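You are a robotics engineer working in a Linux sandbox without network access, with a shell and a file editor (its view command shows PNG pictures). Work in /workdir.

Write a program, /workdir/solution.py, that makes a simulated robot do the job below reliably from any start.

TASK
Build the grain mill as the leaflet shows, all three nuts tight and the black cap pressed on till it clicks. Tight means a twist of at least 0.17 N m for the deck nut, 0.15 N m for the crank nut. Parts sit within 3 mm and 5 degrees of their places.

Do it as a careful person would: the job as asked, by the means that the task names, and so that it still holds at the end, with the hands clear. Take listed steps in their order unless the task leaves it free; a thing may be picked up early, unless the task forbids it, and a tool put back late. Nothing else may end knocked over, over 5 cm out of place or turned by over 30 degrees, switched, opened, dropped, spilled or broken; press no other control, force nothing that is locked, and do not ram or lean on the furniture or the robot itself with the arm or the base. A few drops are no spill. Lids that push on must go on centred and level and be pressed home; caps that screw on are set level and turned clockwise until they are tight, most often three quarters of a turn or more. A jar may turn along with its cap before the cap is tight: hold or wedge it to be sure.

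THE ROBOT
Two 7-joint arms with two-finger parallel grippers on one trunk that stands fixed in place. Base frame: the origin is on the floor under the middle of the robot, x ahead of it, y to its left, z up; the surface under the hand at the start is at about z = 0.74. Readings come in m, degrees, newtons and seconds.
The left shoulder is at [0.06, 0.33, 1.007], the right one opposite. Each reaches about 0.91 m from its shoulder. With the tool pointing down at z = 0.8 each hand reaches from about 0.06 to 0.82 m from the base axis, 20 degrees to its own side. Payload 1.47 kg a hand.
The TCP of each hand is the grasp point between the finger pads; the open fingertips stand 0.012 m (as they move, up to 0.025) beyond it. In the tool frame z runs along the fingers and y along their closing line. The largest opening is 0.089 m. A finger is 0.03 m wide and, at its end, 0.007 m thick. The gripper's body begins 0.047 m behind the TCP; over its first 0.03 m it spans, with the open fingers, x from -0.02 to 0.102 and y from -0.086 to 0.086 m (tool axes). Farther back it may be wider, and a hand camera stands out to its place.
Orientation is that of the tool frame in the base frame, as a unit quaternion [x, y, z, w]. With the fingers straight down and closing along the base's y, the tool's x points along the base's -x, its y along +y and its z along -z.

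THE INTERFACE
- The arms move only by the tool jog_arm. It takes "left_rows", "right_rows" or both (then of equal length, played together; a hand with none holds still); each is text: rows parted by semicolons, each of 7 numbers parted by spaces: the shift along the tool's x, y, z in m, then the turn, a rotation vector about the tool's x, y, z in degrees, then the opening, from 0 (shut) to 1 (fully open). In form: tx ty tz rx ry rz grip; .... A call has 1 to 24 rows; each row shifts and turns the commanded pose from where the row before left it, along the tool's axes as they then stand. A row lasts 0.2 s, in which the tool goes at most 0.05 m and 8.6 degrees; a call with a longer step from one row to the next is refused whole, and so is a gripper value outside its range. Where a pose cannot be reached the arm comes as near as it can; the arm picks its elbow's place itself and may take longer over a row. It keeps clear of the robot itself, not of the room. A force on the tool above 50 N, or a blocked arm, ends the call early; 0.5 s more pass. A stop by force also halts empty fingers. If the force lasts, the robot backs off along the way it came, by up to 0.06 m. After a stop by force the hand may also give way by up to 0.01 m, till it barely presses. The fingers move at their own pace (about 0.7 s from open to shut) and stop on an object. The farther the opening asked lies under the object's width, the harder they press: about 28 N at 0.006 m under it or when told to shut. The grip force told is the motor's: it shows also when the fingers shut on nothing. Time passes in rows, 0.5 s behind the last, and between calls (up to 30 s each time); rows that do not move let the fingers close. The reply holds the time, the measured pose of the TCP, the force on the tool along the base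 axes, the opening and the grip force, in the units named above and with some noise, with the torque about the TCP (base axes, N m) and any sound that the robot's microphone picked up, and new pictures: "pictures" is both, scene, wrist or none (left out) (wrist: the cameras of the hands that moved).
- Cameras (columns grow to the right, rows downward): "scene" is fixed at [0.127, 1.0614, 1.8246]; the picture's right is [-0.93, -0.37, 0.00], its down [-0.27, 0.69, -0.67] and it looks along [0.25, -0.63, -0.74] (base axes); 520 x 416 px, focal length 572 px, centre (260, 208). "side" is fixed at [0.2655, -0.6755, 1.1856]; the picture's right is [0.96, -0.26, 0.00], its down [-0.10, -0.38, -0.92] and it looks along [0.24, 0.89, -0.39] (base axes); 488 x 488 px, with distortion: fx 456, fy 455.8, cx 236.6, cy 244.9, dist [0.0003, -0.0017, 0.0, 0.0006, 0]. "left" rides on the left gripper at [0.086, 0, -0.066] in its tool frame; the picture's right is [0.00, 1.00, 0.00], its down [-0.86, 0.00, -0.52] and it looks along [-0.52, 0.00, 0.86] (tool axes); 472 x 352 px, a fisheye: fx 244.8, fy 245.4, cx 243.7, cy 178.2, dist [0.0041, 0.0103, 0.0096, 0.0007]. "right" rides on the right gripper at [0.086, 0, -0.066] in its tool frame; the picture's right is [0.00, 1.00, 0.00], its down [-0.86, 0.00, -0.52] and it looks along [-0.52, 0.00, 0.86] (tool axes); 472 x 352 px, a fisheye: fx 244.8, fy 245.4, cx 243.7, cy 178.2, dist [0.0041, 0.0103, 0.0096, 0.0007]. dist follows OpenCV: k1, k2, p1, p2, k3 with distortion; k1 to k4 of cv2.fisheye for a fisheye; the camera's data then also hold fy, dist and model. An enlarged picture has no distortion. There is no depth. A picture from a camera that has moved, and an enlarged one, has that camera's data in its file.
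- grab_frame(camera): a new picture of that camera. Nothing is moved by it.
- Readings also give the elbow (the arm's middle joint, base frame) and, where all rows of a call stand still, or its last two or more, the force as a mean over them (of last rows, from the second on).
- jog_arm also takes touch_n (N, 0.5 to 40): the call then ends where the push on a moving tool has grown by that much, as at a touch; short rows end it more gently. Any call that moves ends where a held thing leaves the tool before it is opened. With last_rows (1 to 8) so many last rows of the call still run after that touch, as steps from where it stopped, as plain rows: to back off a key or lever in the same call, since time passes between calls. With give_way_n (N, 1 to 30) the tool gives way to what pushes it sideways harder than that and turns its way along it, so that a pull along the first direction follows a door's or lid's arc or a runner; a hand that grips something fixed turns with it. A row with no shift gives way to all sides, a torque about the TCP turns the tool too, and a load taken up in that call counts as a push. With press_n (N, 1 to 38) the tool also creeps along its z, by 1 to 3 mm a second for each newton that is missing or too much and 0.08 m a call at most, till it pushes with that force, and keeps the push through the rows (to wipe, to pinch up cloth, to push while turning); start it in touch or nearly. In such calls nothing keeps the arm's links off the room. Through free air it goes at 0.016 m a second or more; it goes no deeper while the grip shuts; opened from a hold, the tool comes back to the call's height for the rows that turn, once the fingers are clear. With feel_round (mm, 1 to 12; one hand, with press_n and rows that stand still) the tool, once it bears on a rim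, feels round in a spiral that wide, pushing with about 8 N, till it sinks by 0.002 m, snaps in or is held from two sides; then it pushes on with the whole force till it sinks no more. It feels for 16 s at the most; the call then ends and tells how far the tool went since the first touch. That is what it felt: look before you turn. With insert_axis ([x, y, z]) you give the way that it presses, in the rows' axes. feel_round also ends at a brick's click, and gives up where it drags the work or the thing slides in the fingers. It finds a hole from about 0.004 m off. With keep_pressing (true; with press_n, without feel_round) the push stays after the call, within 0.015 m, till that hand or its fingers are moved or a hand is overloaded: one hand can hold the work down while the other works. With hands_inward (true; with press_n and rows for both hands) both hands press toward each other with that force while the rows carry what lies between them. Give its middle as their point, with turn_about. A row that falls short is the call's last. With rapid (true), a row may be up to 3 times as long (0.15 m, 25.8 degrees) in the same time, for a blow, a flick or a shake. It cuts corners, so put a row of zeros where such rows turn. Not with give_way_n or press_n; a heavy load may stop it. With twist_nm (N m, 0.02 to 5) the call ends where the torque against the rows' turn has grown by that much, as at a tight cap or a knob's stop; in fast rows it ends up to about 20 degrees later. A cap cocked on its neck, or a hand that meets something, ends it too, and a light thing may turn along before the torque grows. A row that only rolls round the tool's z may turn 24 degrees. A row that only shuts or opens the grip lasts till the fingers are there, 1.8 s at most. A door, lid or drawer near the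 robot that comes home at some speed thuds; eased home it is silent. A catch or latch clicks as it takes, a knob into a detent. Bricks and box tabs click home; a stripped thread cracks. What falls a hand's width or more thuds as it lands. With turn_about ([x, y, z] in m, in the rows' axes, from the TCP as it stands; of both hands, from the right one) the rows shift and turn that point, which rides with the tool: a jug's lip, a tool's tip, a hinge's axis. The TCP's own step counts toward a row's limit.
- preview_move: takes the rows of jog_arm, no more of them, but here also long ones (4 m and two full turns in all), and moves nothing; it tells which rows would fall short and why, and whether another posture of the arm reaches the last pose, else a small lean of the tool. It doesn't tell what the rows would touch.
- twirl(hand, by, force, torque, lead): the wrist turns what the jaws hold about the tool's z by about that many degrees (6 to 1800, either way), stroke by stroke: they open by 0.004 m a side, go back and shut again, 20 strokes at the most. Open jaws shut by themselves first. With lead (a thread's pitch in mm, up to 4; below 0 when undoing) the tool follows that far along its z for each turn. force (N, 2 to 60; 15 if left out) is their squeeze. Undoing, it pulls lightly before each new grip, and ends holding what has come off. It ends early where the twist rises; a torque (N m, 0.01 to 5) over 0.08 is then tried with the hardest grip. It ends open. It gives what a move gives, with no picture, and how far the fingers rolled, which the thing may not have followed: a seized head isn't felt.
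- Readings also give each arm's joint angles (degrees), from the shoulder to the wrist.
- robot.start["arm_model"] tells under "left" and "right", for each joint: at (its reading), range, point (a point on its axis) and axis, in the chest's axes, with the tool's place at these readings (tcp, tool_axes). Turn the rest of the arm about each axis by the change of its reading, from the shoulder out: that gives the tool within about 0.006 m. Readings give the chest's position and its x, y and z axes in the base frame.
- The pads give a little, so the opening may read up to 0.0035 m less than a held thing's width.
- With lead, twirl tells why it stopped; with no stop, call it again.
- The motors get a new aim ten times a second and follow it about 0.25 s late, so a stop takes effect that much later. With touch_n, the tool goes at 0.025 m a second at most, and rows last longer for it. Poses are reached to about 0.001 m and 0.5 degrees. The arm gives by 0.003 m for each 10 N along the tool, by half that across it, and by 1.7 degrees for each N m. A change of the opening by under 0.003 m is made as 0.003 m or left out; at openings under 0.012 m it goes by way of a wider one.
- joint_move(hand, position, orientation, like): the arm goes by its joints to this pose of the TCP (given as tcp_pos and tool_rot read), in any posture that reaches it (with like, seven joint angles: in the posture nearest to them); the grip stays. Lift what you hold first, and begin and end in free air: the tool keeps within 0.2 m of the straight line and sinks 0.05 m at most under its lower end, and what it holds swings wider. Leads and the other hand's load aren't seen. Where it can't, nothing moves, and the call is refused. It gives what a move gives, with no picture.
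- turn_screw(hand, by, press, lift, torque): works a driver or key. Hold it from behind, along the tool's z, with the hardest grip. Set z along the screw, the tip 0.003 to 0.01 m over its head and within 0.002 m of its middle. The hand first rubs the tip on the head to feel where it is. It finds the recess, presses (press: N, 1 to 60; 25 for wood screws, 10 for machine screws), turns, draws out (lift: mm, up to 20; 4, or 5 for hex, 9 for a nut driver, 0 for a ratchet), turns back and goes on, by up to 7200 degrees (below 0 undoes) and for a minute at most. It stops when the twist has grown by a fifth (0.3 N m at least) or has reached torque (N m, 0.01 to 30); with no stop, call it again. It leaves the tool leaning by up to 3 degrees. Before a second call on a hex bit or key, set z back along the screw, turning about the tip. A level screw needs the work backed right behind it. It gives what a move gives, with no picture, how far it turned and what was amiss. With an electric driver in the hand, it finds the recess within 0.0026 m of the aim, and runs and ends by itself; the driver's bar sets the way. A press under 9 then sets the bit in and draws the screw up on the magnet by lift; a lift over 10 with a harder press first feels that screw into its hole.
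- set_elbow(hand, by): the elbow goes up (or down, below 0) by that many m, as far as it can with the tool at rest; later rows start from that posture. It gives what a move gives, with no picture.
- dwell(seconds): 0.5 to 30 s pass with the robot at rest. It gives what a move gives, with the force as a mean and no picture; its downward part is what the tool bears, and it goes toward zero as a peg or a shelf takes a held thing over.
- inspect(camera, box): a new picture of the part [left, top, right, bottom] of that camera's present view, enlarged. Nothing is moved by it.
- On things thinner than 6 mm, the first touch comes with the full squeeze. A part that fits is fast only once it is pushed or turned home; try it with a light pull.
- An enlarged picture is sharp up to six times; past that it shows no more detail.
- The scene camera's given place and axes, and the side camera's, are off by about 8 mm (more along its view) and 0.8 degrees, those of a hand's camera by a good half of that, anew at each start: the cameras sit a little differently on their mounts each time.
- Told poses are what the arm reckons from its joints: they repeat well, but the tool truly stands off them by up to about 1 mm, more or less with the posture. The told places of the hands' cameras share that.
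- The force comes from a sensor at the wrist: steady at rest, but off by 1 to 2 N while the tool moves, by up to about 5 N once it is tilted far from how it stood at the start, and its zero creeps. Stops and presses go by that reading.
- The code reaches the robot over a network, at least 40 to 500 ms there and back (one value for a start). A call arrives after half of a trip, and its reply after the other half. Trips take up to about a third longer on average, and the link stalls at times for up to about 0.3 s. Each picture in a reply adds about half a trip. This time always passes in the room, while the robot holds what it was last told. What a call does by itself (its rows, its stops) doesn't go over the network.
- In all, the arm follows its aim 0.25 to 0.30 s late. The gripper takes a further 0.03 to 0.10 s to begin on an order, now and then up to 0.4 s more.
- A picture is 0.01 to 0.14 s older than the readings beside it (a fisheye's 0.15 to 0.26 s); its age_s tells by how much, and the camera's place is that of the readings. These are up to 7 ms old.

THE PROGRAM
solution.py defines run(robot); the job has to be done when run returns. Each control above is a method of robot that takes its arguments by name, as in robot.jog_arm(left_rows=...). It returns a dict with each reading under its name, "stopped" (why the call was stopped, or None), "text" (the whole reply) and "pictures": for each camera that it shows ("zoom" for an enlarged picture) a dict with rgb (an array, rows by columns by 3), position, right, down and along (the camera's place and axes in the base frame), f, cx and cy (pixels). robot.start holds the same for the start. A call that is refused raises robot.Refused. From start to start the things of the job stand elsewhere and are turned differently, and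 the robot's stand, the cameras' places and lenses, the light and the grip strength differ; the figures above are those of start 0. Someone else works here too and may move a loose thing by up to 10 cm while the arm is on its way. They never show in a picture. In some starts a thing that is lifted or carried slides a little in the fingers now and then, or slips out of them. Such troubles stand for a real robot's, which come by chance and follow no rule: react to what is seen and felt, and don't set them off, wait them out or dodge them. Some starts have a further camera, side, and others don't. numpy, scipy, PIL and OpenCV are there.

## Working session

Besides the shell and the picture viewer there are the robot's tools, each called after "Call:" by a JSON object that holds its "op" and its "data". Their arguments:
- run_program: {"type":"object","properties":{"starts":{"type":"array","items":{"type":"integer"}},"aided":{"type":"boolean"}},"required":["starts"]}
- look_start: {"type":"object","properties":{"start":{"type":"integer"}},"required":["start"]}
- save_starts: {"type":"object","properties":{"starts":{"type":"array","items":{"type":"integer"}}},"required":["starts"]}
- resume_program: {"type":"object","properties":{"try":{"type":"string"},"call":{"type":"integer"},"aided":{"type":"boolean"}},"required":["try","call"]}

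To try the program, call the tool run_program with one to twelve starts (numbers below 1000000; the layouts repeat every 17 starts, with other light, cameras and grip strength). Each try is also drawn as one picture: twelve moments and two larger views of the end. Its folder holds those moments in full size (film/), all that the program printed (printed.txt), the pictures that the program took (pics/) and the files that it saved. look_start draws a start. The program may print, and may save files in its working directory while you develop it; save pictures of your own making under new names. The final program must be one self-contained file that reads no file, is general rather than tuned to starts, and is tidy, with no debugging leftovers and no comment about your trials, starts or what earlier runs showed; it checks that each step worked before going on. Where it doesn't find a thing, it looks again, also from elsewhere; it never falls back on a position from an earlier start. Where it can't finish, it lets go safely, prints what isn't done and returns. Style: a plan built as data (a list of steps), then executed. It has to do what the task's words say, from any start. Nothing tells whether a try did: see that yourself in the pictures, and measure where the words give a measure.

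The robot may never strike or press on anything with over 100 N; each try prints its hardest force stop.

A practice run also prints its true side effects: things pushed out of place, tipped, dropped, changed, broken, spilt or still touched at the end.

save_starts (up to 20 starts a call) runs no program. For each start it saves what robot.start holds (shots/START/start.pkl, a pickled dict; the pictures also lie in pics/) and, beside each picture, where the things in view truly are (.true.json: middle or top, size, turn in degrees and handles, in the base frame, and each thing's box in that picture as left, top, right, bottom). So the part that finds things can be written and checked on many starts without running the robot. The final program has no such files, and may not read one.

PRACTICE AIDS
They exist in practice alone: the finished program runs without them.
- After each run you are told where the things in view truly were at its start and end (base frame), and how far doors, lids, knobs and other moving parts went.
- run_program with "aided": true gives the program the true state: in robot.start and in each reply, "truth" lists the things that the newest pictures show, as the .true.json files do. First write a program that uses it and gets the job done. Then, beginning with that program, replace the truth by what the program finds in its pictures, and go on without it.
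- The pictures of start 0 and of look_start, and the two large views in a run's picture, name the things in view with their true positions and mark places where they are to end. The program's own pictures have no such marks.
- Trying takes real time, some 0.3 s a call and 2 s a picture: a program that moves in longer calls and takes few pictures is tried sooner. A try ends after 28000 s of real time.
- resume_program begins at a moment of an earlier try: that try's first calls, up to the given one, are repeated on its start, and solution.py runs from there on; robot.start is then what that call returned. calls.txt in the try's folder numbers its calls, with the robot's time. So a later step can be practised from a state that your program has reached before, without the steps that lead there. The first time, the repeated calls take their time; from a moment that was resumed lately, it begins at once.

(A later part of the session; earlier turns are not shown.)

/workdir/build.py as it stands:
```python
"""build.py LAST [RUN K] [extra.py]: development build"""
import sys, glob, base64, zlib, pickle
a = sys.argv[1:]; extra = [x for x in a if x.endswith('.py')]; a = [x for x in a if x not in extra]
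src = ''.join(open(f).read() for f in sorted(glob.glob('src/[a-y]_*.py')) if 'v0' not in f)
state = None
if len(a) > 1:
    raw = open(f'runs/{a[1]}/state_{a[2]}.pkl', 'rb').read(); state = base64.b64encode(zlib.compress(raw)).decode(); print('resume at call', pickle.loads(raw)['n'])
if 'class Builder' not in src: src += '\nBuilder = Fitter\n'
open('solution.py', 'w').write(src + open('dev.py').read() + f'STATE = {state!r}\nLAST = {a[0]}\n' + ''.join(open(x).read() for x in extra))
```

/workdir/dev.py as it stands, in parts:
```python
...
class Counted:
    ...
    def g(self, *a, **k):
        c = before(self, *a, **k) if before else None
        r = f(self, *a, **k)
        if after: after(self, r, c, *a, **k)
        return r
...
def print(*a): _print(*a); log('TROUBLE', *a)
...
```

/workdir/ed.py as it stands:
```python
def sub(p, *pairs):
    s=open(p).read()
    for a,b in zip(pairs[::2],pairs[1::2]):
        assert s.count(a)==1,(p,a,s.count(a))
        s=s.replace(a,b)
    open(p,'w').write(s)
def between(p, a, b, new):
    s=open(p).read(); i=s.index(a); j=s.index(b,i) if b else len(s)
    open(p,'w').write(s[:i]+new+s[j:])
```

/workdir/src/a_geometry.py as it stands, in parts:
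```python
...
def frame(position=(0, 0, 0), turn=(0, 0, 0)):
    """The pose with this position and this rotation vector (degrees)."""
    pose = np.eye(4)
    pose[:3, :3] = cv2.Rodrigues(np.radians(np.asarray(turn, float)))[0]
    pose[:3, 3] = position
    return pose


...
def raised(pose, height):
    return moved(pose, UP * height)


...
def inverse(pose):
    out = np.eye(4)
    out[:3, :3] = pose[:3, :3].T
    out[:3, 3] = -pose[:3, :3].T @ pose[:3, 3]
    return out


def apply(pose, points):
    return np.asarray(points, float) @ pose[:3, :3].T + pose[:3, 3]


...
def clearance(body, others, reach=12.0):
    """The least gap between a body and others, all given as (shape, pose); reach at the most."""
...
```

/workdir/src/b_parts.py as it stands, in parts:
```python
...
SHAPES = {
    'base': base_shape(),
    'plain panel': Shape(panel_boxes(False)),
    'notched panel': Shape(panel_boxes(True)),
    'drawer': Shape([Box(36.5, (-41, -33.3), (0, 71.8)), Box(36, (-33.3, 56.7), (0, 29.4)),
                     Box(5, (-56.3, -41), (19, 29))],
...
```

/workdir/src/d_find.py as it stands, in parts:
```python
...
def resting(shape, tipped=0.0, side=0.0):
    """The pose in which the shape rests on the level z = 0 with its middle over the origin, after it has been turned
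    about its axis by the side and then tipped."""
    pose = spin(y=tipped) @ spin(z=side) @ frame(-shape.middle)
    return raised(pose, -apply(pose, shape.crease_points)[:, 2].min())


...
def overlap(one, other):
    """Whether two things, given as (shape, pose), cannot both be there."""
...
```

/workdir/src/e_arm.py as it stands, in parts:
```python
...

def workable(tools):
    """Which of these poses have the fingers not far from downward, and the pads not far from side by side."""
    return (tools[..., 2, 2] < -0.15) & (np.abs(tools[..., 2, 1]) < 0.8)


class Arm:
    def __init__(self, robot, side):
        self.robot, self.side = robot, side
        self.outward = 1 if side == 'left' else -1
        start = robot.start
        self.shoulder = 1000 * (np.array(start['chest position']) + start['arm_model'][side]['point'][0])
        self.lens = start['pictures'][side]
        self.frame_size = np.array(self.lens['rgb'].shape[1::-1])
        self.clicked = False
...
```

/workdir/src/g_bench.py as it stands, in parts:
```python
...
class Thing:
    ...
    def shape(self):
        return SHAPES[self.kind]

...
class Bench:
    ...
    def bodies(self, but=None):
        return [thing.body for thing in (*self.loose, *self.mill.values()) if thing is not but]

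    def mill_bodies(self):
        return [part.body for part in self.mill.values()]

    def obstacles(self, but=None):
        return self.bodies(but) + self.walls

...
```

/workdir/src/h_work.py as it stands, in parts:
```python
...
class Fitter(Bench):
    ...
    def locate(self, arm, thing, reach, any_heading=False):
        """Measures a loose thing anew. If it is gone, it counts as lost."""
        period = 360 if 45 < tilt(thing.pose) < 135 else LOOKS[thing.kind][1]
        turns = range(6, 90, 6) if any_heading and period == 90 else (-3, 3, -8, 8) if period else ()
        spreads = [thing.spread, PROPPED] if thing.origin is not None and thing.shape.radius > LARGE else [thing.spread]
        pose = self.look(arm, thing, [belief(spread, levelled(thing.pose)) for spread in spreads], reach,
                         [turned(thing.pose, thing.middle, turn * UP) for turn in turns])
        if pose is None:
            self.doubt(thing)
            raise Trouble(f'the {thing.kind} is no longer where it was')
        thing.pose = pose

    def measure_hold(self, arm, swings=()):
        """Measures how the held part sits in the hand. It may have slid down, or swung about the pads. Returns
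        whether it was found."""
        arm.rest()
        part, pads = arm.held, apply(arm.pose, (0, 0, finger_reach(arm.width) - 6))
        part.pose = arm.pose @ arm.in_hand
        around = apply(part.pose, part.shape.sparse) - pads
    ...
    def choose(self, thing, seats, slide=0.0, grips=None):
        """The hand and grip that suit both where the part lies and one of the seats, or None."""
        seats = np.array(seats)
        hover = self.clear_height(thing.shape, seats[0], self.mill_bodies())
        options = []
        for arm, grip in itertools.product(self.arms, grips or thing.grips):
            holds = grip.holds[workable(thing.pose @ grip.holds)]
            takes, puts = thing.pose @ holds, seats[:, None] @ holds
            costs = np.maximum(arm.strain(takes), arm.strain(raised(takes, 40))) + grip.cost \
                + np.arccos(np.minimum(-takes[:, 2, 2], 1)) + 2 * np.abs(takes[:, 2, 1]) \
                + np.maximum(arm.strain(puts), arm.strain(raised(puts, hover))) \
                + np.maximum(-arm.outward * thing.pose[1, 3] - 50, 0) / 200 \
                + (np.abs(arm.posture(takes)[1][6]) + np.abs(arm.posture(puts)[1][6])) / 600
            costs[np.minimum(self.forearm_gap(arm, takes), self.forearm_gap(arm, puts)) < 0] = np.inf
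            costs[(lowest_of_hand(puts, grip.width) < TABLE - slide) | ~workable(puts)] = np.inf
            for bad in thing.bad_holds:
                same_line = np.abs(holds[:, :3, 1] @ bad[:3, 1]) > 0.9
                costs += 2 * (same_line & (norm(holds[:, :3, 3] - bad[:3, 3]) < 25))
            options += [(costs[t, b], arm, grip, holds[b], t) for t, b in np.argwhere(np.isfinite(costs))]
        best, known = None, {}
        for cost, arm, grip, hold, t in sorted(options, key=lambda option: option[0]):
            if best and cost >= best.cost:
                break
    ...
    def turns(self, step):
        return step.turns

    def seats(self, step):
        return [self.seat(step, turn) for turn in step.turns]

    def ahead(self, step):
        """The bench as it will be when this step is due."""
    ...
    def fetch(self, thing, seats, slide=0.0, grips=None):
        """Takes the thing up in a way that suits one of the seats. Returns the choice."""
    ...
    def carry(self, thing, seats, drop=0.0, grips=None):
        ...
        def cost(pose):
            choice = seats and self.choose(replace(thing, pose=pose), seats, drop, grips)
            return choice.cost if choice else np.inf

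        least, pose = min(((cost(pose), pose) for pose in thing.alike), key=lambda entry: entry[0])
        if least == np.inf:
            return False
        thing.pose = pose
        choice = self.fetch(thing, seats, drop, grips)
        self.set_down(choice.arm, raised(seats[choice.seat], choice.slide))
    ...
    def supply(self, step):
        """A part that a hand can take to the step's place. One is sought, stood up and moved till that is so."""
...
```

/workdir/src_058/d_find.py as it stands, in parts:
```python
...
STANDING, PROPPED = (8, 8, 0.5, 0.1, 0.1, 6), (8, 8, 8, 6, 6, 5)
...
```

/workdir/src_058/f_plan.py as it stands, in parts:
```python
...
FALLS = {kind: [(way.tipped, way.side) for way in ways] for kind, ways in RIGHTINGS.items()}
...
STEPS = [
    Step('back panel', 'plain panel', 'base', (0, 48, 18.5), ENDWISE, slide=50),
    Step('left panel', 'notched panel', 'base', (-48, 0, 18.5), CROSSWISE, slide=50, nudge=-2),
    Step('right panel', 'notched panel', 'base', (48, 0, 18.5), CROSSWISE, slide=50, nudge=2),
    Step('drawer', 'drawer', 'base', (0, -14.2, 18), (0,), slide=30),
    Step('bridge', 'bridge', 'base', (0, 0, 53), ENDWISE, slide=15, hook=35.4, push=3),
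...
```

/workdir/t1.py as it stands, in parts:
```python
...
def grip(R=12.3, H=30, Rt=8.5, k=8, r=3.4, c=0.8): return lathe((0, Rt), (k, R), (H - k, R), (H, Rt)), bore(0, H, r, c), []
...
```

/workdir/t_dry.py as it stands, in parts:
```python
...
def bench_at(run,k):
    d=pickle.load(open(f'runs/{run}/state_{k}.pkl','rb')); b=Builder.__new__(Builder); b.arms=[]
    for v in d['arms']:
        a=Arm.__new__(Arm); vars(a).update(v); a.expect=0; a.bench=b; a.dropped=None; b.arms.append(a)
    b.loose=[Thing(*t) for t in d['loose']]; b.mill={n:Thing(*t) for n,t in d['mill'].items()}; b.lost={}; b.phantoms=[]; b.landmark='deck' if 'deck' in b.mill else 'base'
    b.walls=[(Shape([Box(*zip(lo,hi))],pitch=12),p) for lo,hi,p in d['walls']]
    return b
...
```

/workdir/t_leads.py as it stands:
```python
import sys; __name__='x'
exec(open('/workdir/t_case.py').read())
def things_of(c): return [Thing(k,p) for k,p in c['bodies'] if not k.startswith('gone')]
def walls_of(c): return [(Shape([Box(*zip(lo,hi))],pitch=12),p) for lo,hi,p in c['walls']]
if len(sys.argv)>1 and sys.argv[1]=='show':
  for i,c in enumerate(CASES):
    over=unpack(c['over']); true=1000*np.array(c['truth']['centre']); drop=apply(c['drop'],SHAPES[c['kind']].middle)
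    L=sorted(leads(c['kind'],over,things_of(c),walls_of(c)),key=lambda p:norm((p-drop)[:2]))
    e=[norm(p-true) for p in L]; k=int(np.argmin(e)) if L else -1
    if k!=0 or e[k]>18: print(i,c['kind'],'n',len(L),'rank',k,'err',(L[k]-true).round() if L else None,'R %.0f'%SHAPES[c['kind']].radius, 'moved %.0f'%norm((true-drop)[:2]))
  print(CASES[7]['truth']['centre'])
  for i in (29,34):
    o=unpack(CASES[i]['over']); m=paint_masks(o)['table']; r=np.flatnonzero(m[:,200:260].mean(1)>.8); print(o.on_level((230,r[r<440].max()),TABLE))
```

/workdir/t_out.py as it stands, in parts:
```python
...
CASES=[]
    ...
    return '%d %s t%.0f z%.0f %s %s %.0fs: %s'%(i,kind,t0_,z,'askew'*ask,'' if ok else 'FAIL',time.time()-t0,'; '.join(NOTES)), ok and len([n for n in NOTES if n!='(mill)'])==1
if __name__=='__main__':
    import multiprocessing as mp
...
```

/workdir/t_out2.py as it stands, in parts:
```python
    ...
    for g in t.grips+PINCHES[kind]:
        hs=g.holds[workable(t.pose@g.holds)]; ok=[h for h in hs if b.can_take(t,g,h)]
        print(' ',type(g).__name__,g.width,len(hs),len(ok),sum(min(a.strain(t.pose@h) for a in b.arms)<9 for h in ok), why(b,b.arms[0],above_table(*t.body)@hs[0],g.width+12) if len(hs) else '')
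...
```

```bash
cd /workdir && python - <<'E'
from ed import sub, between
sub('src/h_work.py','''            choice = seats and self.choose(replace(thing, pose=pose), seats, drop, grips)
            return choice.cost if choice else np.inf

        least, pose = min(((cost(pose), pose) for pose in thing.alike), key=lambda entry: entry[0])
        if least == np.inf:
            return False
        thing.pose = pose
''','''            thing.pose = pose
            choice = seats and self.choose(thing, seats, drop, grips)
            return choice.cost if choice else np.inf

        least, thing.pose = min(((cost(pose), pose) for pose in thing.alike), key=lambda entry: entry[0])
        if least == np.inf:
            return False
''')
E
export OMP_NUM_THREADS=1 OPENBLAS_NUM_THREADS=1; time python t_out.py 2>&1 | cut -c1-250; python t_fuzz.py 0 1 & python t_fuzz.py 1001 1; wait
```

```text
1 crank t97 z758 askew  2s: Pinch w8 lean 19 y0.12; down crank tilt 96 lean 6; Righting w7 lean 30 y0.00; down crank tilt 6 lean 60; relay crank; Grip w12 lean 0 y0.00
2 gap ring t90 z750   41s: Righting w21 lean 0 y0.00; down gap ring tilt 30 lean 60; relay gap ring; Grip w21 lean 40 y0.00
4 cone burr t180 z750   3s: Righting w34 lean 25 y0.00; down cone burr tilt 95 lean 60; relay cone burr; SEARCH; Grip w26 lean 0 y0.00
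5 spindle t93 z764 askew FAIL 0s: room spindle; no hand can get at the spindle
7 spindle t93 z745   1s: Grip w8 lean 10 y0.00; down spindle tilt 93 lean 10; relay spindle; Grip w8 lean 20 y0.00
10 cone burr t0 z768 askew  1s: Pinch w30 lean 0 y0.01; down cone burr tilt 0 lean 0; Grip w26 lean 0 y0.00
16 crank t95 z749   2s: (mill); Righting w7 lean 29 y0.01; down crank tilt 6 lean 60; relay crank; Grip w12 lean 0 y0.00
19 deck nut t90 z751   2s: Righting w22 lean 0 y0.00; down deck nut tilt 30 lean 60; relay deck nut; Grip w22 lean 0 y0.00
20 sleeve t0 z783 askew  8s: (mill); Pinch w18 lean 15 y0.00; down sleeve tilt 0 lean 15; Grip w18 lean 0 y0.00
26 drawer t90 z776   2s: (mill); Grip w8 lean 40 y0.01; down drawer tilt 0 lean 50; relay drawer; Grip w8 lean 0 y0.00
27 bridge t178 z768 askew  3s: Pinch w22 lean 13 y0.01; down bridge tilt 90 lean 75; SEARCH; Grip w22 lean 0 y0.00
32 drawer t90 z775   4s: (mill); Grip w8 lean 20 y0.01; down drawer tilt 90 lean 20; relay drawer; Righting w8 lean 30 y0.00; down drawer tilt 0 lean 60; relay drawer; Grip w8 lean 0 y0.00
33 hopper t20 z767 askew  2s: (mill); Pinch w7 lean 11 y0.05; down hopper tilt 0 lean 30; Grip w27 lean 0 y0.00
37 drawer t90 z782   1s: Righting w8 lean 30 y0.05; down drawer tilt 0 lean 60; relay drawer; Grip w8 lean 0 y0.00
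38 plain panel t47 z770 askew  2s: Grip w86 lean 7 y0.03; down plain panel tilt 0 lean 40; Grip w8 lean 40 y0.00
39 bridge t47 z762 askew  11s: (mill); room bridge; Grip w58 lean 0 y0.00; down ring burr tilt 0 lean 0; relay ring burr; Pinch w12 lean 49 y0.68; down bridge tilt 90 lean 15; Righting w22 lean 0 y0.00; down bridge tilt 30 lean 60; relay bridge; Grip
41 sleeve t90 z766 askew  2s: Pinch w18 lean 75 y0.01; down sleeve tilt 0 lean 15; Grip w18 lean 10 y0.00
45 spindle t92 z745   2s: (mill); Grip w8 lean 10 y0.01; down spindle tilt 93 lean 10; relay spindle; Grip w8 lean 20 y0.00
46 bridge t90 z751   16s: room bridge; Grip w18 lean 0 y0.00; down sleeve tilt 0 lean 0; relay sleeve; Righting w22 lean 0 y0.00; down bridge tilt 30 lean 60; relay bridge; Grip w22 lean 0 y0.00
47 hopper t49 z837 askew  2s: Grip w27 lean 33 y0.52; down hopper tilt 0 lean 30; Grip w27 lean 0 y0.00
49 drawer t90 z776   3s: Grip w8 lean 1 y0.01; down drawer tilt 90 lean 0; relay drawer; Righting w8 lean 30 y0.00; down drawer tilt 0 lean 60; relay drawer; Grip w8 lean 0 y0.00
59 plain panel t90 z744   1s: Righting w86 lean 25 y0.00; down plain panel tilt 0 lean 65; relay plain panel; Grip w8 lean 10 y0.00
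1001 053_start37 False ['FALL notched panel 90', 'relay notched panel', 'FALL bridge 90', 'relay bridge', 'FALL spindle 92', 'room spindle', 'relay sleeve', 'fit the spindle: no hand can get at the spindle'] 25s
0 053_start1 True [] 40s
real	1m14.491s
user	2m24.905s
sys	0m0.142s
```

```bash
cd /workdir && python - <<'E'
from ed import sub, between
between('src/e_arm.py','def workable(','class Arm:','''def workable(tools, lean):
    """Which of these poses have the fingers within this lean of downward, and the pads not far from side by side."""
    return (tools[..., 2, 2] < -math.cos(math.radians(lean))) & (np.abs(tools[..., 2, 1]) < 0.8)


''')
sub('src/h_work.py','workable(thing.pose @ grip.holds)','workable(thing.pose @ grip.holds, 62)','~workable(puts)','~workable(puts, 77)')
sub('t_out2.py','workable(t.pose@g.holds)','workable(t.pose@g.holds,62)')
E
cat > t_hem.py <<'E'
"""random falls near the mill: which can't be got at"""
import sys; ARGS=sys.argv[1:]; __name__='x'
exec(open('t_out.py').read()); ARGS_=ARGS; ARGS=[]
RUNS=sorted({c[0] for c in CASES})
def one(seed):
    rng=np.random.default_rng(seed); b=bench_at(RUNS[seed%len(RUNS)],-1); NOTES.clear(); t0=time.time()
    step=STEPS[seed%len(STEPS)] if not KIND else next(s for s in STEPS if s.kind==KIND); kind=step.kind; b=b.ahead(step); b.loose=[t for t in b.loose if t.kind!=kind]
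    ways=[(0,0)]*(kind!='spindle')+FALLS.get(kind,[]); way=ways[rng.integers(len(ways))]; base=b.mill['base']; shape=SHAPES[kind]
    for _ in range(3000):
        on=rng.random()<.3 and shape.radius<30
        p=base.pose@frame((*rng.uniform(-150,150,2),17*on),(0,0,rng.uniform(0,360)))@resting(shape,*way); m=apply(inverse(base.pose),apply(p,shape.middle))
        if on and not 58<np.abs(m[:2]).max()<73: continue
        if not on and np.abs(m[:2]).max()<78: continue
        if 0.5<clearance((shape,raised(p,1.5*on)),b.obstacles(),20)<15 and clearance((shape,p),b.mill_bodies(),20)<15 and not any(overlap((shape,p),o) for o in b.bodies()): break
    t=Thing(kind,p,ASKEW if on else STANDING,origin=np.eye(4)); b.loose.append(t)
    try:
        t=b.supply(replace(step,turns=b.turns(step))); b.fetch(t,b.seats(step),step.slide); ok=True
    except Trouble as e: ok=False; NOTES.append(str(e))
    return ok,'%d %s way %d on %d at %s base x %.0f gap %.0f %.0fs: %s'%(seed,kind,way[0],on,(apply(p,shape.middle)-base.pose[:3,3]).round()[:2],base.pose[0,3],clearance((shape,raised(p,20*on)),b.mill_bodies(),20),time.time()-t0,'; '.join(NOTES)[-110:])
KIND=ARGS_[2] if len(ARGS_)>2 else None
import multiprocessing as mp, __main__; __main__.one=one; one.__module__='__main__'; n=0
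with mp.get_context('fork').Pool(2) as p:
    for ok,line in p.imap(one,range(int(ARGS_[0]),int(ARGS_[1]))):
        n+=ok
        if not ok: print(line,flush=True)
print(n,'ok')
E
export OMP_NUM_THREADS=1 OPENBLAS_NUM_THREADS=1; time timeout 570 python t_hem.py 0 72 | cut -c1-220
```

```text
13 sleeve way 90 on 0 at [96. 62.] base x 621 gap 3 1s: room sleeve; no hand can get at the sleeve
29 deck nut way 90 on 0 at [-92. -44.] base x 598 gap 7 0s: room deck nut; no hand can get at the deck nut
42 gap ring way 0 on 0 at [ 92. -70.] base x 621 gap 1 1s: room gap ring; no hand can get at the gap ring
46 deck nut way 90 on 0 at [-90. -29.] base x 589 gap 5 1s: room deck nut; no hand can get at the deck nut
49 sleeve way 0 on 0 at [ 89. -33.] base x 598 gap 4 2s: room sleeve; no hand can get at the sleeve
52 crank grip way 90 on 0 at [ 97. -35.] base x 621 gap 2 0s: room crank grip; no hand can get at the crank grip
64 deck nut way 90 on 0 at [107. -72.] base x 619 gap 13 0s: room deck nut; no hand can get at the deck nut
65 ok
real	1m58.316s
user	3m35.716s
sys	0m0.153s
```

```bash
cd /workdir; python build.py 1 056_start46 0
```

```text
resume at call 59
```

Call:
{"op": "resume_program", "data": {"try": "056_start46", "call": 76}}

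```text
start 46: the program ran to its end; ended at 298 s after 71 calls; force stops 0; side effects: none; picture: runs/059_start46/film.png
truly, at the start (base frame, m): mill base middle [0.621, 0.039, 0.798], turned -85.0 degrees; notched side panel middle [0.658, 0.362, 0.783], turned -106.0 degrees; plain back panel middle [0.692, 0.353, 0.783], turned -106.0 degrees; notched side panel middle [0.727, 0.343, 0.783], turned -106.0 degrees; meal drawer middle [0.667, 0.206, 0.776], turned 30.0 degrees; spindle bridge middle [0.529, 0.222, 0.75], turned -78.0 degrees; square spindle middle [0.668, -0.115, 0.806], turned -85.0 degrees; gap ring middle [0.737, -0.041, 0.743], turned 50.0 degrees; cone burr middle [0.428, -0.295, 0.75], turned -165.0 degrees; bearing sleeve middle [0.507, -0.157, 0.765], turned -75.0 degrees; mill deck middle [0.41, 0.223, 0.746], turned -88.0 degrees; ring burr middle [0.532, -0.224, 0.753], turned 143.0 degrees; copper hopper middle [0.684, -0.249, 0.762], turned 107.0 degrees; mill crank middle [0.391, 0.046, 0.766], turned -34.0 degrees; crank grip middle [0.474, -0.026, 0.755], turned 93.0 degrees; deck nut middle [0.477, 0.128, 0.746], turned 144.0 degrees
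truly, at the end (base frame, m): mill base middle [0.621, 0.039, 0.798], turned -85.0 degrees; notched side panel middle [0.658, 0.362, 0.783], turned -106.0 degrees; plain back panel middle [0.666, 0.049, 0.849], turned 125.0 degrees; notched side panel middle [0.727, 0.343, 0.783], turned -106.0 degrees; meal drawer middle [0.667, 0.206, 0.776], turned 30.0 degrees; spindle bridge middle [0.529, 0.222, 0.75], turned -78.0 degrees; square spindle middle [0.668, -0.115, 0.806], turned -85.0 degrees; gap ring middle [0.737, -0.041, 0.743], turned 50.0 degrees; cone burr middle [0.428, -0.295, 0.75], turned -165.0 degrees; bearing sleeve middle [0.507, -0.157, 0.765], turned -75.0 degrees; mill deck middle [0.41, 0.223, 0.746], turned -88.0 degrees; ring burr middle [0.532, -0.224, 0.753], turned 143.0 degrees; copper hopper middle [0.684, -0.249, 0.762], turned 107.0 degrees; mill crank middle [0.391, 0.046, 0.766], turned -34.0 degrees; crank grip middle [0.474, -0.026, 0.755], turned 93.0 degrees; deck nut middle [0.477, 0.128, 0.746], turned 144.0 degrees
fit the back panel: the arm was stopped on its way: left hand out of reach, approached as far as the arm can
fit the back panel: the plain panel is no longer where it was
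fit the back panel: the plain panel is no longer where it was
fit the back panel: the plain panel is no longer where it was
fit the back panel: the plain panel is no longer where it was
fit the back panel: the plain panel is no longer where it was
fit the back panel: the plain panel is no longer where it was
fit the back panel: the plain panel is no longer where it was
fit the back panel: the plain panel is no longer where it was
fit the back panel: the plain panel is no longer where it was
FAILED AssertionError('gave up')
```

```bash
cd /workdir && ls && wc -l src/*.py && cat build.py && cat dev.py && cat lg.sh
```

```text
a.txt
b.txt
build.py
cols.pkl
data.py
dev.py
ed.py
err1.json
errs.pkl
exp1.py
exp2.py
f1.txt
f2.txt
fa.pkl
fb.pkl
fitdims.py
free.py
fuzz1.txt
hunt.pkl
hunt_false.txt
lg.sh
montage.py
mosaic.py
ov.py
pick.py
pics
runs
shots
showshots.py
solution.py
src
src_041
src_042
src_048
src_053
src_055
src_056
src_058
start0
stats.py
t1.py
t_22.py
t_26.py
t_adopt.py
t_cal.py
t_case.py
t_choose.py
t_col.py
t_dbg.py
t_deck.py
t_dry.py
t_fall.py
t_find.py
t_find2.py
t_free.py
t_fuzz.py
t_hem.py
t_hop.py
t_hunt.py
t_leads.py
t_leads2.py
t_m2.py
t_out.py
t_out2.py
t_out3.py
t_pan.py
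t_reach.py
t_reg.py
t_s8.py
t_sight.py
t_slide.py
t_state.py
t_wall.py
t_why.py
t_x.py
v
x1.py
x2.py
x3.py
x_cap.py
x_data.py
x_drop.py
   255 src/a_geometry.py
   120 src/b_parts.py
   250 src/c_vision.py
   360 src/d_find.py
   259 src/e_arm.py
   207 src/f_plan.py
   337 src/g_bench.py
   621 src/h_work.py
   232 src/i_finish.py
    48 src/j_run.py
  2689 total
"""build.py LAST [RUN K] [extra.py]: development build"""
import sys, glob, base64, zlib, pickle
a = sys.argv[1:]; extra = [x for x in a if x.endswith('.py')]; a = [x for x in a if x not in extra]
src = ''.join(open(f).read() for f in sorted(glob.glob('src/[a-y]_*.py')) if 'v0' not in f)
state = None
if len(a) > 1:
    raw = open(f'runs/{a[1]}/state_{a[2]}.pkl', 'rb').read(); state = base64.b64encode(zlib.compress(raw)).decode(); print('resume at call', pickle.loads(raw)['n'])
if 'class Builder' not in src: src += '\nBuilder = Fitter\n'
open('solution.py', 'w').write(src + open('dev.py').read() + f'STATE = {state!r}\nLAST = {a[0]}\n' + ''.join(open(x).read() for x in extra))


# development aids (not in the final program)
import builtins, pickle, time, os, base64, zlib, traceback
LOG = open('log.txt', 'w')
def fmt(x):
    if isinstance(x, np.ndarray) and x.shape == (4, 4): return '<%.1f %.1f %.1f|%s>' % (*x[:3, 3], ' '.join('%.1f' % v for v in (heading(x), tilt(x))))
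    if isinstance(x, np.ndarray): return '[' + ' '.join('%.1f' % v for v in x.ravel()) + ']'
    return '%.2f' % x if isinstance(x, float) else str(x)
def log(*a): builtins.print(*map(fmt, a), file=LOG, flush=True)
class Counted:
    def __init__(self, robot, n=0): self._r, self.n, self.start, self.Refused = robot, n, robot.start, robot.Refused
    def __getattr__(self, name):
        def call(**k):
            r = getattr(self._r, name)(**k); self.n += 1; self.last = r
            odd = [l[:200] for l in r['text'].split('\n') if l.strip() and not l.startswith(('left_', 'right_', 'clock', 'chest', 'truth', 'left joints', 'right joints')) and 'joints allow a turn' not in l and 'so far' not in l and 'as much as was asked' not in l and name != 'inspect']
            if odd: log('   #%d' % self.n, name, *odd)
            return r
        return call
def wrapm(cls, name, before=None, after=None):
    f = getattr(cls, name, None)
    if f is None: return
    def g(self, *a, **k):
        c = before(self, *a, **k) if before else None
        r = f(self, *a, **k)
        if after: after(self, r, c, *a, **k)
        return r
    setattr(cls, name, g)
LASTFIT, LOOKED, PICS = [None, None], [], [0]
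_find_near = find_near
def find_near(shape, poses, view, prior, bodies, *a):
    f = _find_near(shape, poses, view, prior, bodies, *a); LASTFIT[:] = (shape, f, view, bodies, poses[0]), LASTFIT[0]; return f
def overlay(tag):
    shape, f, view, bodies, _ = LASTFIT[0]
    im = np.clip(255 * (view.rgb[:, :, ::-1] / 255.) ** 0.7, 0, 255).astype(np.uint8).copy()
    pts, _, _ = visible_edges(shape, f.pose, view, bodies, 500)
    for p in view.project(apply(f.pose, pts)): cv2.circle(im, tuple(np.round(p * 4).astype(int)), 3, (0, 255, 255), -1, cv2.LINE_AA, 2)
    im = im[::-1, ::-1].copy(); cv2.putText(im, tag, (3, 14), 0, .5, (0, 0, 255), 1)
    cv2.imwrite('o%s.jpg' % tag.replace(' ', '_'), im)
KIND = {id(s): k for k, s in SHAPES.items()}
def _look(self, r, c, arm, thing, *a, **k):
    if r is not None and r is not LASTFIT[0][1].pose: LASTFIT[0] = LASTFIT[1]
    _, f, view, bodies, pose = LASTFIT[0]; overlay('%04d %s' % (arm.robot.n, thing.kind))
    LOOKED.append(dict(n=arm.robot.n, kind=thing.kind, held=thing is arm.held, pose=pose, fit=f.pose, bodies=[(KIND[id(s)], p) for s, p in bodies]))
    pickle.dump(LOOKED, open('looks.pkl', 'wb'))
    log('  #%d look' % arm.robot.n, arm.side[0], thing.kind + ('*' if thing is arm.held else ''), 'sup %.2f len %d' % (f.support, f.length), 'd', change_between(pose, f.pose))
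wrapm(Fitter, 'look', after=_look)
VIEWS = {}
def _picture(self, view, c, *a, **k):
    VIEWS[self.robot.n] = dict(tool=view.tool, mount=self.mount, opening=view.opening, f=view.focal, cx=view.centre[0] + .5, cy=view.centre[1] + .5, k=len(VIEWS))
    pickle.dump(VIEWS, open('views.pkl', 'wb'))
wrapm(Arm, 'picture', after=_picture)
def _overview(self, view, c, arm, *a, **k):
    if self.loose: cv2.imwrite('o%04d_overview.jpg' % arm.robot.n, view.rgb[::-1, ::-1, ::-1])
wrapm(Bench, 'overview', after=_overview)
wrapm(Fitter, 'write_off', lambda s, arm: log('DROP', arm.dropped.kind, '#%d' % arm.robot.n, 'at', arm.pose @ arm.in_hand, 'origin', arm.dropped.origin, 'w', arm.width))
wrapm(Fitter, 'set_down', lambda s, arm, seat: log('SETDOWN', arm.held.kind, seat))
wrapm(Fitter, 'check', after=lambda s, r, c, step, short: log('  CHECKED', step.name, (inverse(s.seat(step, 0)) @ s.mill[step.name].pose)))
wrapm(Fitter, 'hook_in', after=lambda s, r, c, arm, seat, *a: log('  #%d HOOKED' % arm.robot.n, s.offset_from(arm, seat), 'F', arm.force, r))
_print = builtins.print
def print(*a): _print(*a); log('TROUBLE', *a)
wrapm(Fitter, 'choose', lambda *a: time.process_time(), lambda s, r, c, thing, seats, *a: None)
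wrapm(Fitter, 'grasp', lambda s, thing, r, rise: log('  choose', r.arm.side, 'w', r.grip.width, 'lean %.0f' % (180 - tilt(r.hold)), 'bearing %.0f' % bearing_of(thing.pose @ r.hold), 'slide', r.slide, 'at', thing.pose))
wrapm(Bench, 'search', lambda s, kind: log('SEARCH', kind), lambda s, r, c, kind: log('FOUND', *[t.pose for t in s.stock(kind)]))
wrapm(Fitter, 'make_room', lambda s, t: log('MAKEROOM', t.kind))
wrapm(Fitter, 'tip_back', after=lambda s, r, c, h: r and log('TIPBACK', h.pose))
wrapm(Fitter, 'relay', lambda s, thing, *a: log('RELAY', thing.kind, thing.pose), lambda s, r, *a: r or log('RELAY no'))
wrapm(Fitter, 'lay_out', lambda s, thing: log('LAYOUT', thing.kind, thing.pose, 'cpu %.0f' % time.process_time()), lambda s, r, *a: log('LAYOUT', r, 'cpu %.0f' % time.process_time()))
_best = PoseHunt.best
def _hunt(self, hints):
    r = _best(self, hints); pose = r.pose; ims = []
    for v in self.views:
        im = np.clip(255 * (v.rgb[:, :, ::-1] / 255.) ** 0.7, 0, 255).astype(np.uint8).copy()
        for p in v.project(apply(pose, visible_edges(self.shape, pose, v, self.bodies, 400)[0])): cv2.circle(im, tuple(np.round(p).astype(int)), 1, (0, 255, 255), -1)
        ims.append(cv2.resize(im[::-1, ::-1], (400, 400)))
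    HUNT[0] = np.hstack(ims); return r
PoseHunt.best = _hunt; HUNT = [None]
def _examined(s, r, c, kind, point, *a):
    n = s.arms[0].robot.n; log('EXAMINED #%d' % n, kind, point, '->', r.middle, 'tilt %.0f' % tilt(r.pose), r.score, 'askew' * (r.spread == ASKEW)); cv2.imwrite('o%04d_examine.jpg' % n, HUNT[0])
wrapm(Bench, 'examine', after=_examined)
wrapm(Fitter, 'lower', after=lambda s, r, c, arm, seat, h, *a, **k: log('  #%d lower' % arm.robot.n, 'to', float(h), 'at', s.offset_from(arm, seat), 'F', arm.force, bool(r)))
wrapm(Arm, 'jaws', after=lambda s, r, c, o: log('  #%d jaws %.1f -> %.1f' % (s.robot.n, o, s.width), 'F', s.force, 'joints', np.array(s.joints).round().astype(int).tolist(), s.posture(s.pose)[1].round().astype(int).tolist()))
wrapm(Arm, 'rest', lambda s: s.pose, lambda s, r, c: norm(c[:3, 3] - s.pose[:3, 3]) > 0.3 and log('  #%d crept' % s.robot.n, s.pose[:3, 3] - c[:3, 3]))
wrapm(Arm, 'settle', lambda s, t: (s.robot.n, s.pose), lambda s, r, c, t: log('  #%d settle' % s.robot.n, 'n', s.robot.n - c[0], 'was', change_between(t, c[1]), 'is', change_between(t, s.pose)))
wrapm(Arm, 'follow', after=lambda s, r, c, poses, *a, **k: 'twist_nm' in k and log('  #%d stroke' % s.robot.n, len(poses), 'b %.0f' % bearing_of(s.pose), 'F', s.force, 'T', s.torque * 100, 'w', s.width, 'j7', s.joints[6]))
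def dump(bench, k):
    d = dict(n=bench.arms[0].robot.n, k=k, loose=[(t.kind, t.pose, t.spread) for t in bench.loose], mill={n: (t.kind, t.pose) for n, t in bench.mill.items()},
             walls=[(s.low, s.high, p) for s, p in bench.walls],
             arms=[{a: ({**b, 'rgb': None} if a == 'lens' else b) for a, b in vars(arm).items() if a not in ('robot', 'reply')} for arm in bench.arms])
    pickle.dump(d, open('state_%d.pkl' % k, 'wb'))
def restore(robot, blob):
    d = pickle.loads(zlib.decompress(base64.b64decode(blob))); robot.n = d['n']
    b = Builder.__new__(Builder); b.arms = []
    for v in d['arms']:
        a = Arm.__new__(Arm); vars(a).update(v); a.robot = robot; a.at_rest = False; a.clicked = False; a.held_width = a.dropped = None; b.arms.append(a)
    b.loose = [Thing(*t) for t in d['loose']]; b.mill = {n: Thing(*t) for n, t in d['mill'].items()}; b.lost = {}; b.phantoms = []; b.landmark = 'deck' if 'deck' in b.mill else 'base'
    b.walls = [(Shape([Box(*zip(lo, hi))], pitch=12), p) for lo, hi, p in d['walls']]
    return b, d['k']
def run(robot):
    robot = Counted(robot)
    if STATE: bench, first = restore(robot, STATE); first += 2
    else: bench, first = Builder(robot), 0
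    try:
        for k, task in list(enumerate(PLAN))[first:LAST + 2]:
            if k > 1: dump(bench, k - 2)
            log('STEP', k - 2, task.name.replace('fit the ', '')[:15], '#%d' % robot.n, 'cpu %.0f' % time.process_time())
            if 'before' in globals(): before(bench, task)
            assert carry_out(bench, task), 'gave up'
            if k == 0: log('survey', len(bench.loose))
        dump(bench, LAST); log('END', '#%d' % robot.n)
        if 'extra' in globals(): extra(bench, robot)
    except Exception as e:
        log(traceback.format_exc()[-900:]); print('FAILED', repr(e)[:150])
    if LAST > 19: log('DONE', carry_out(bench, WITHDRAW), '#%d' % robot.n)
#!/bin/bash
# lg.sh RUN [from-step-regex]: condensed log
sed -n "/${2:-STEP}/,\$p" runs/$1/log.txt | grep -v -e crept | sed 's/; the commanded pose is now the measured one//; s/-0\.0/0/g; s/0\.0\b/0/g; s/ joints .*//' | cut -c1-150 | awk '/ stroke /{n++; if(n%8!=1 && prev!~/stopped/) {prev=$0; next}} {print; prev=$0}'
```

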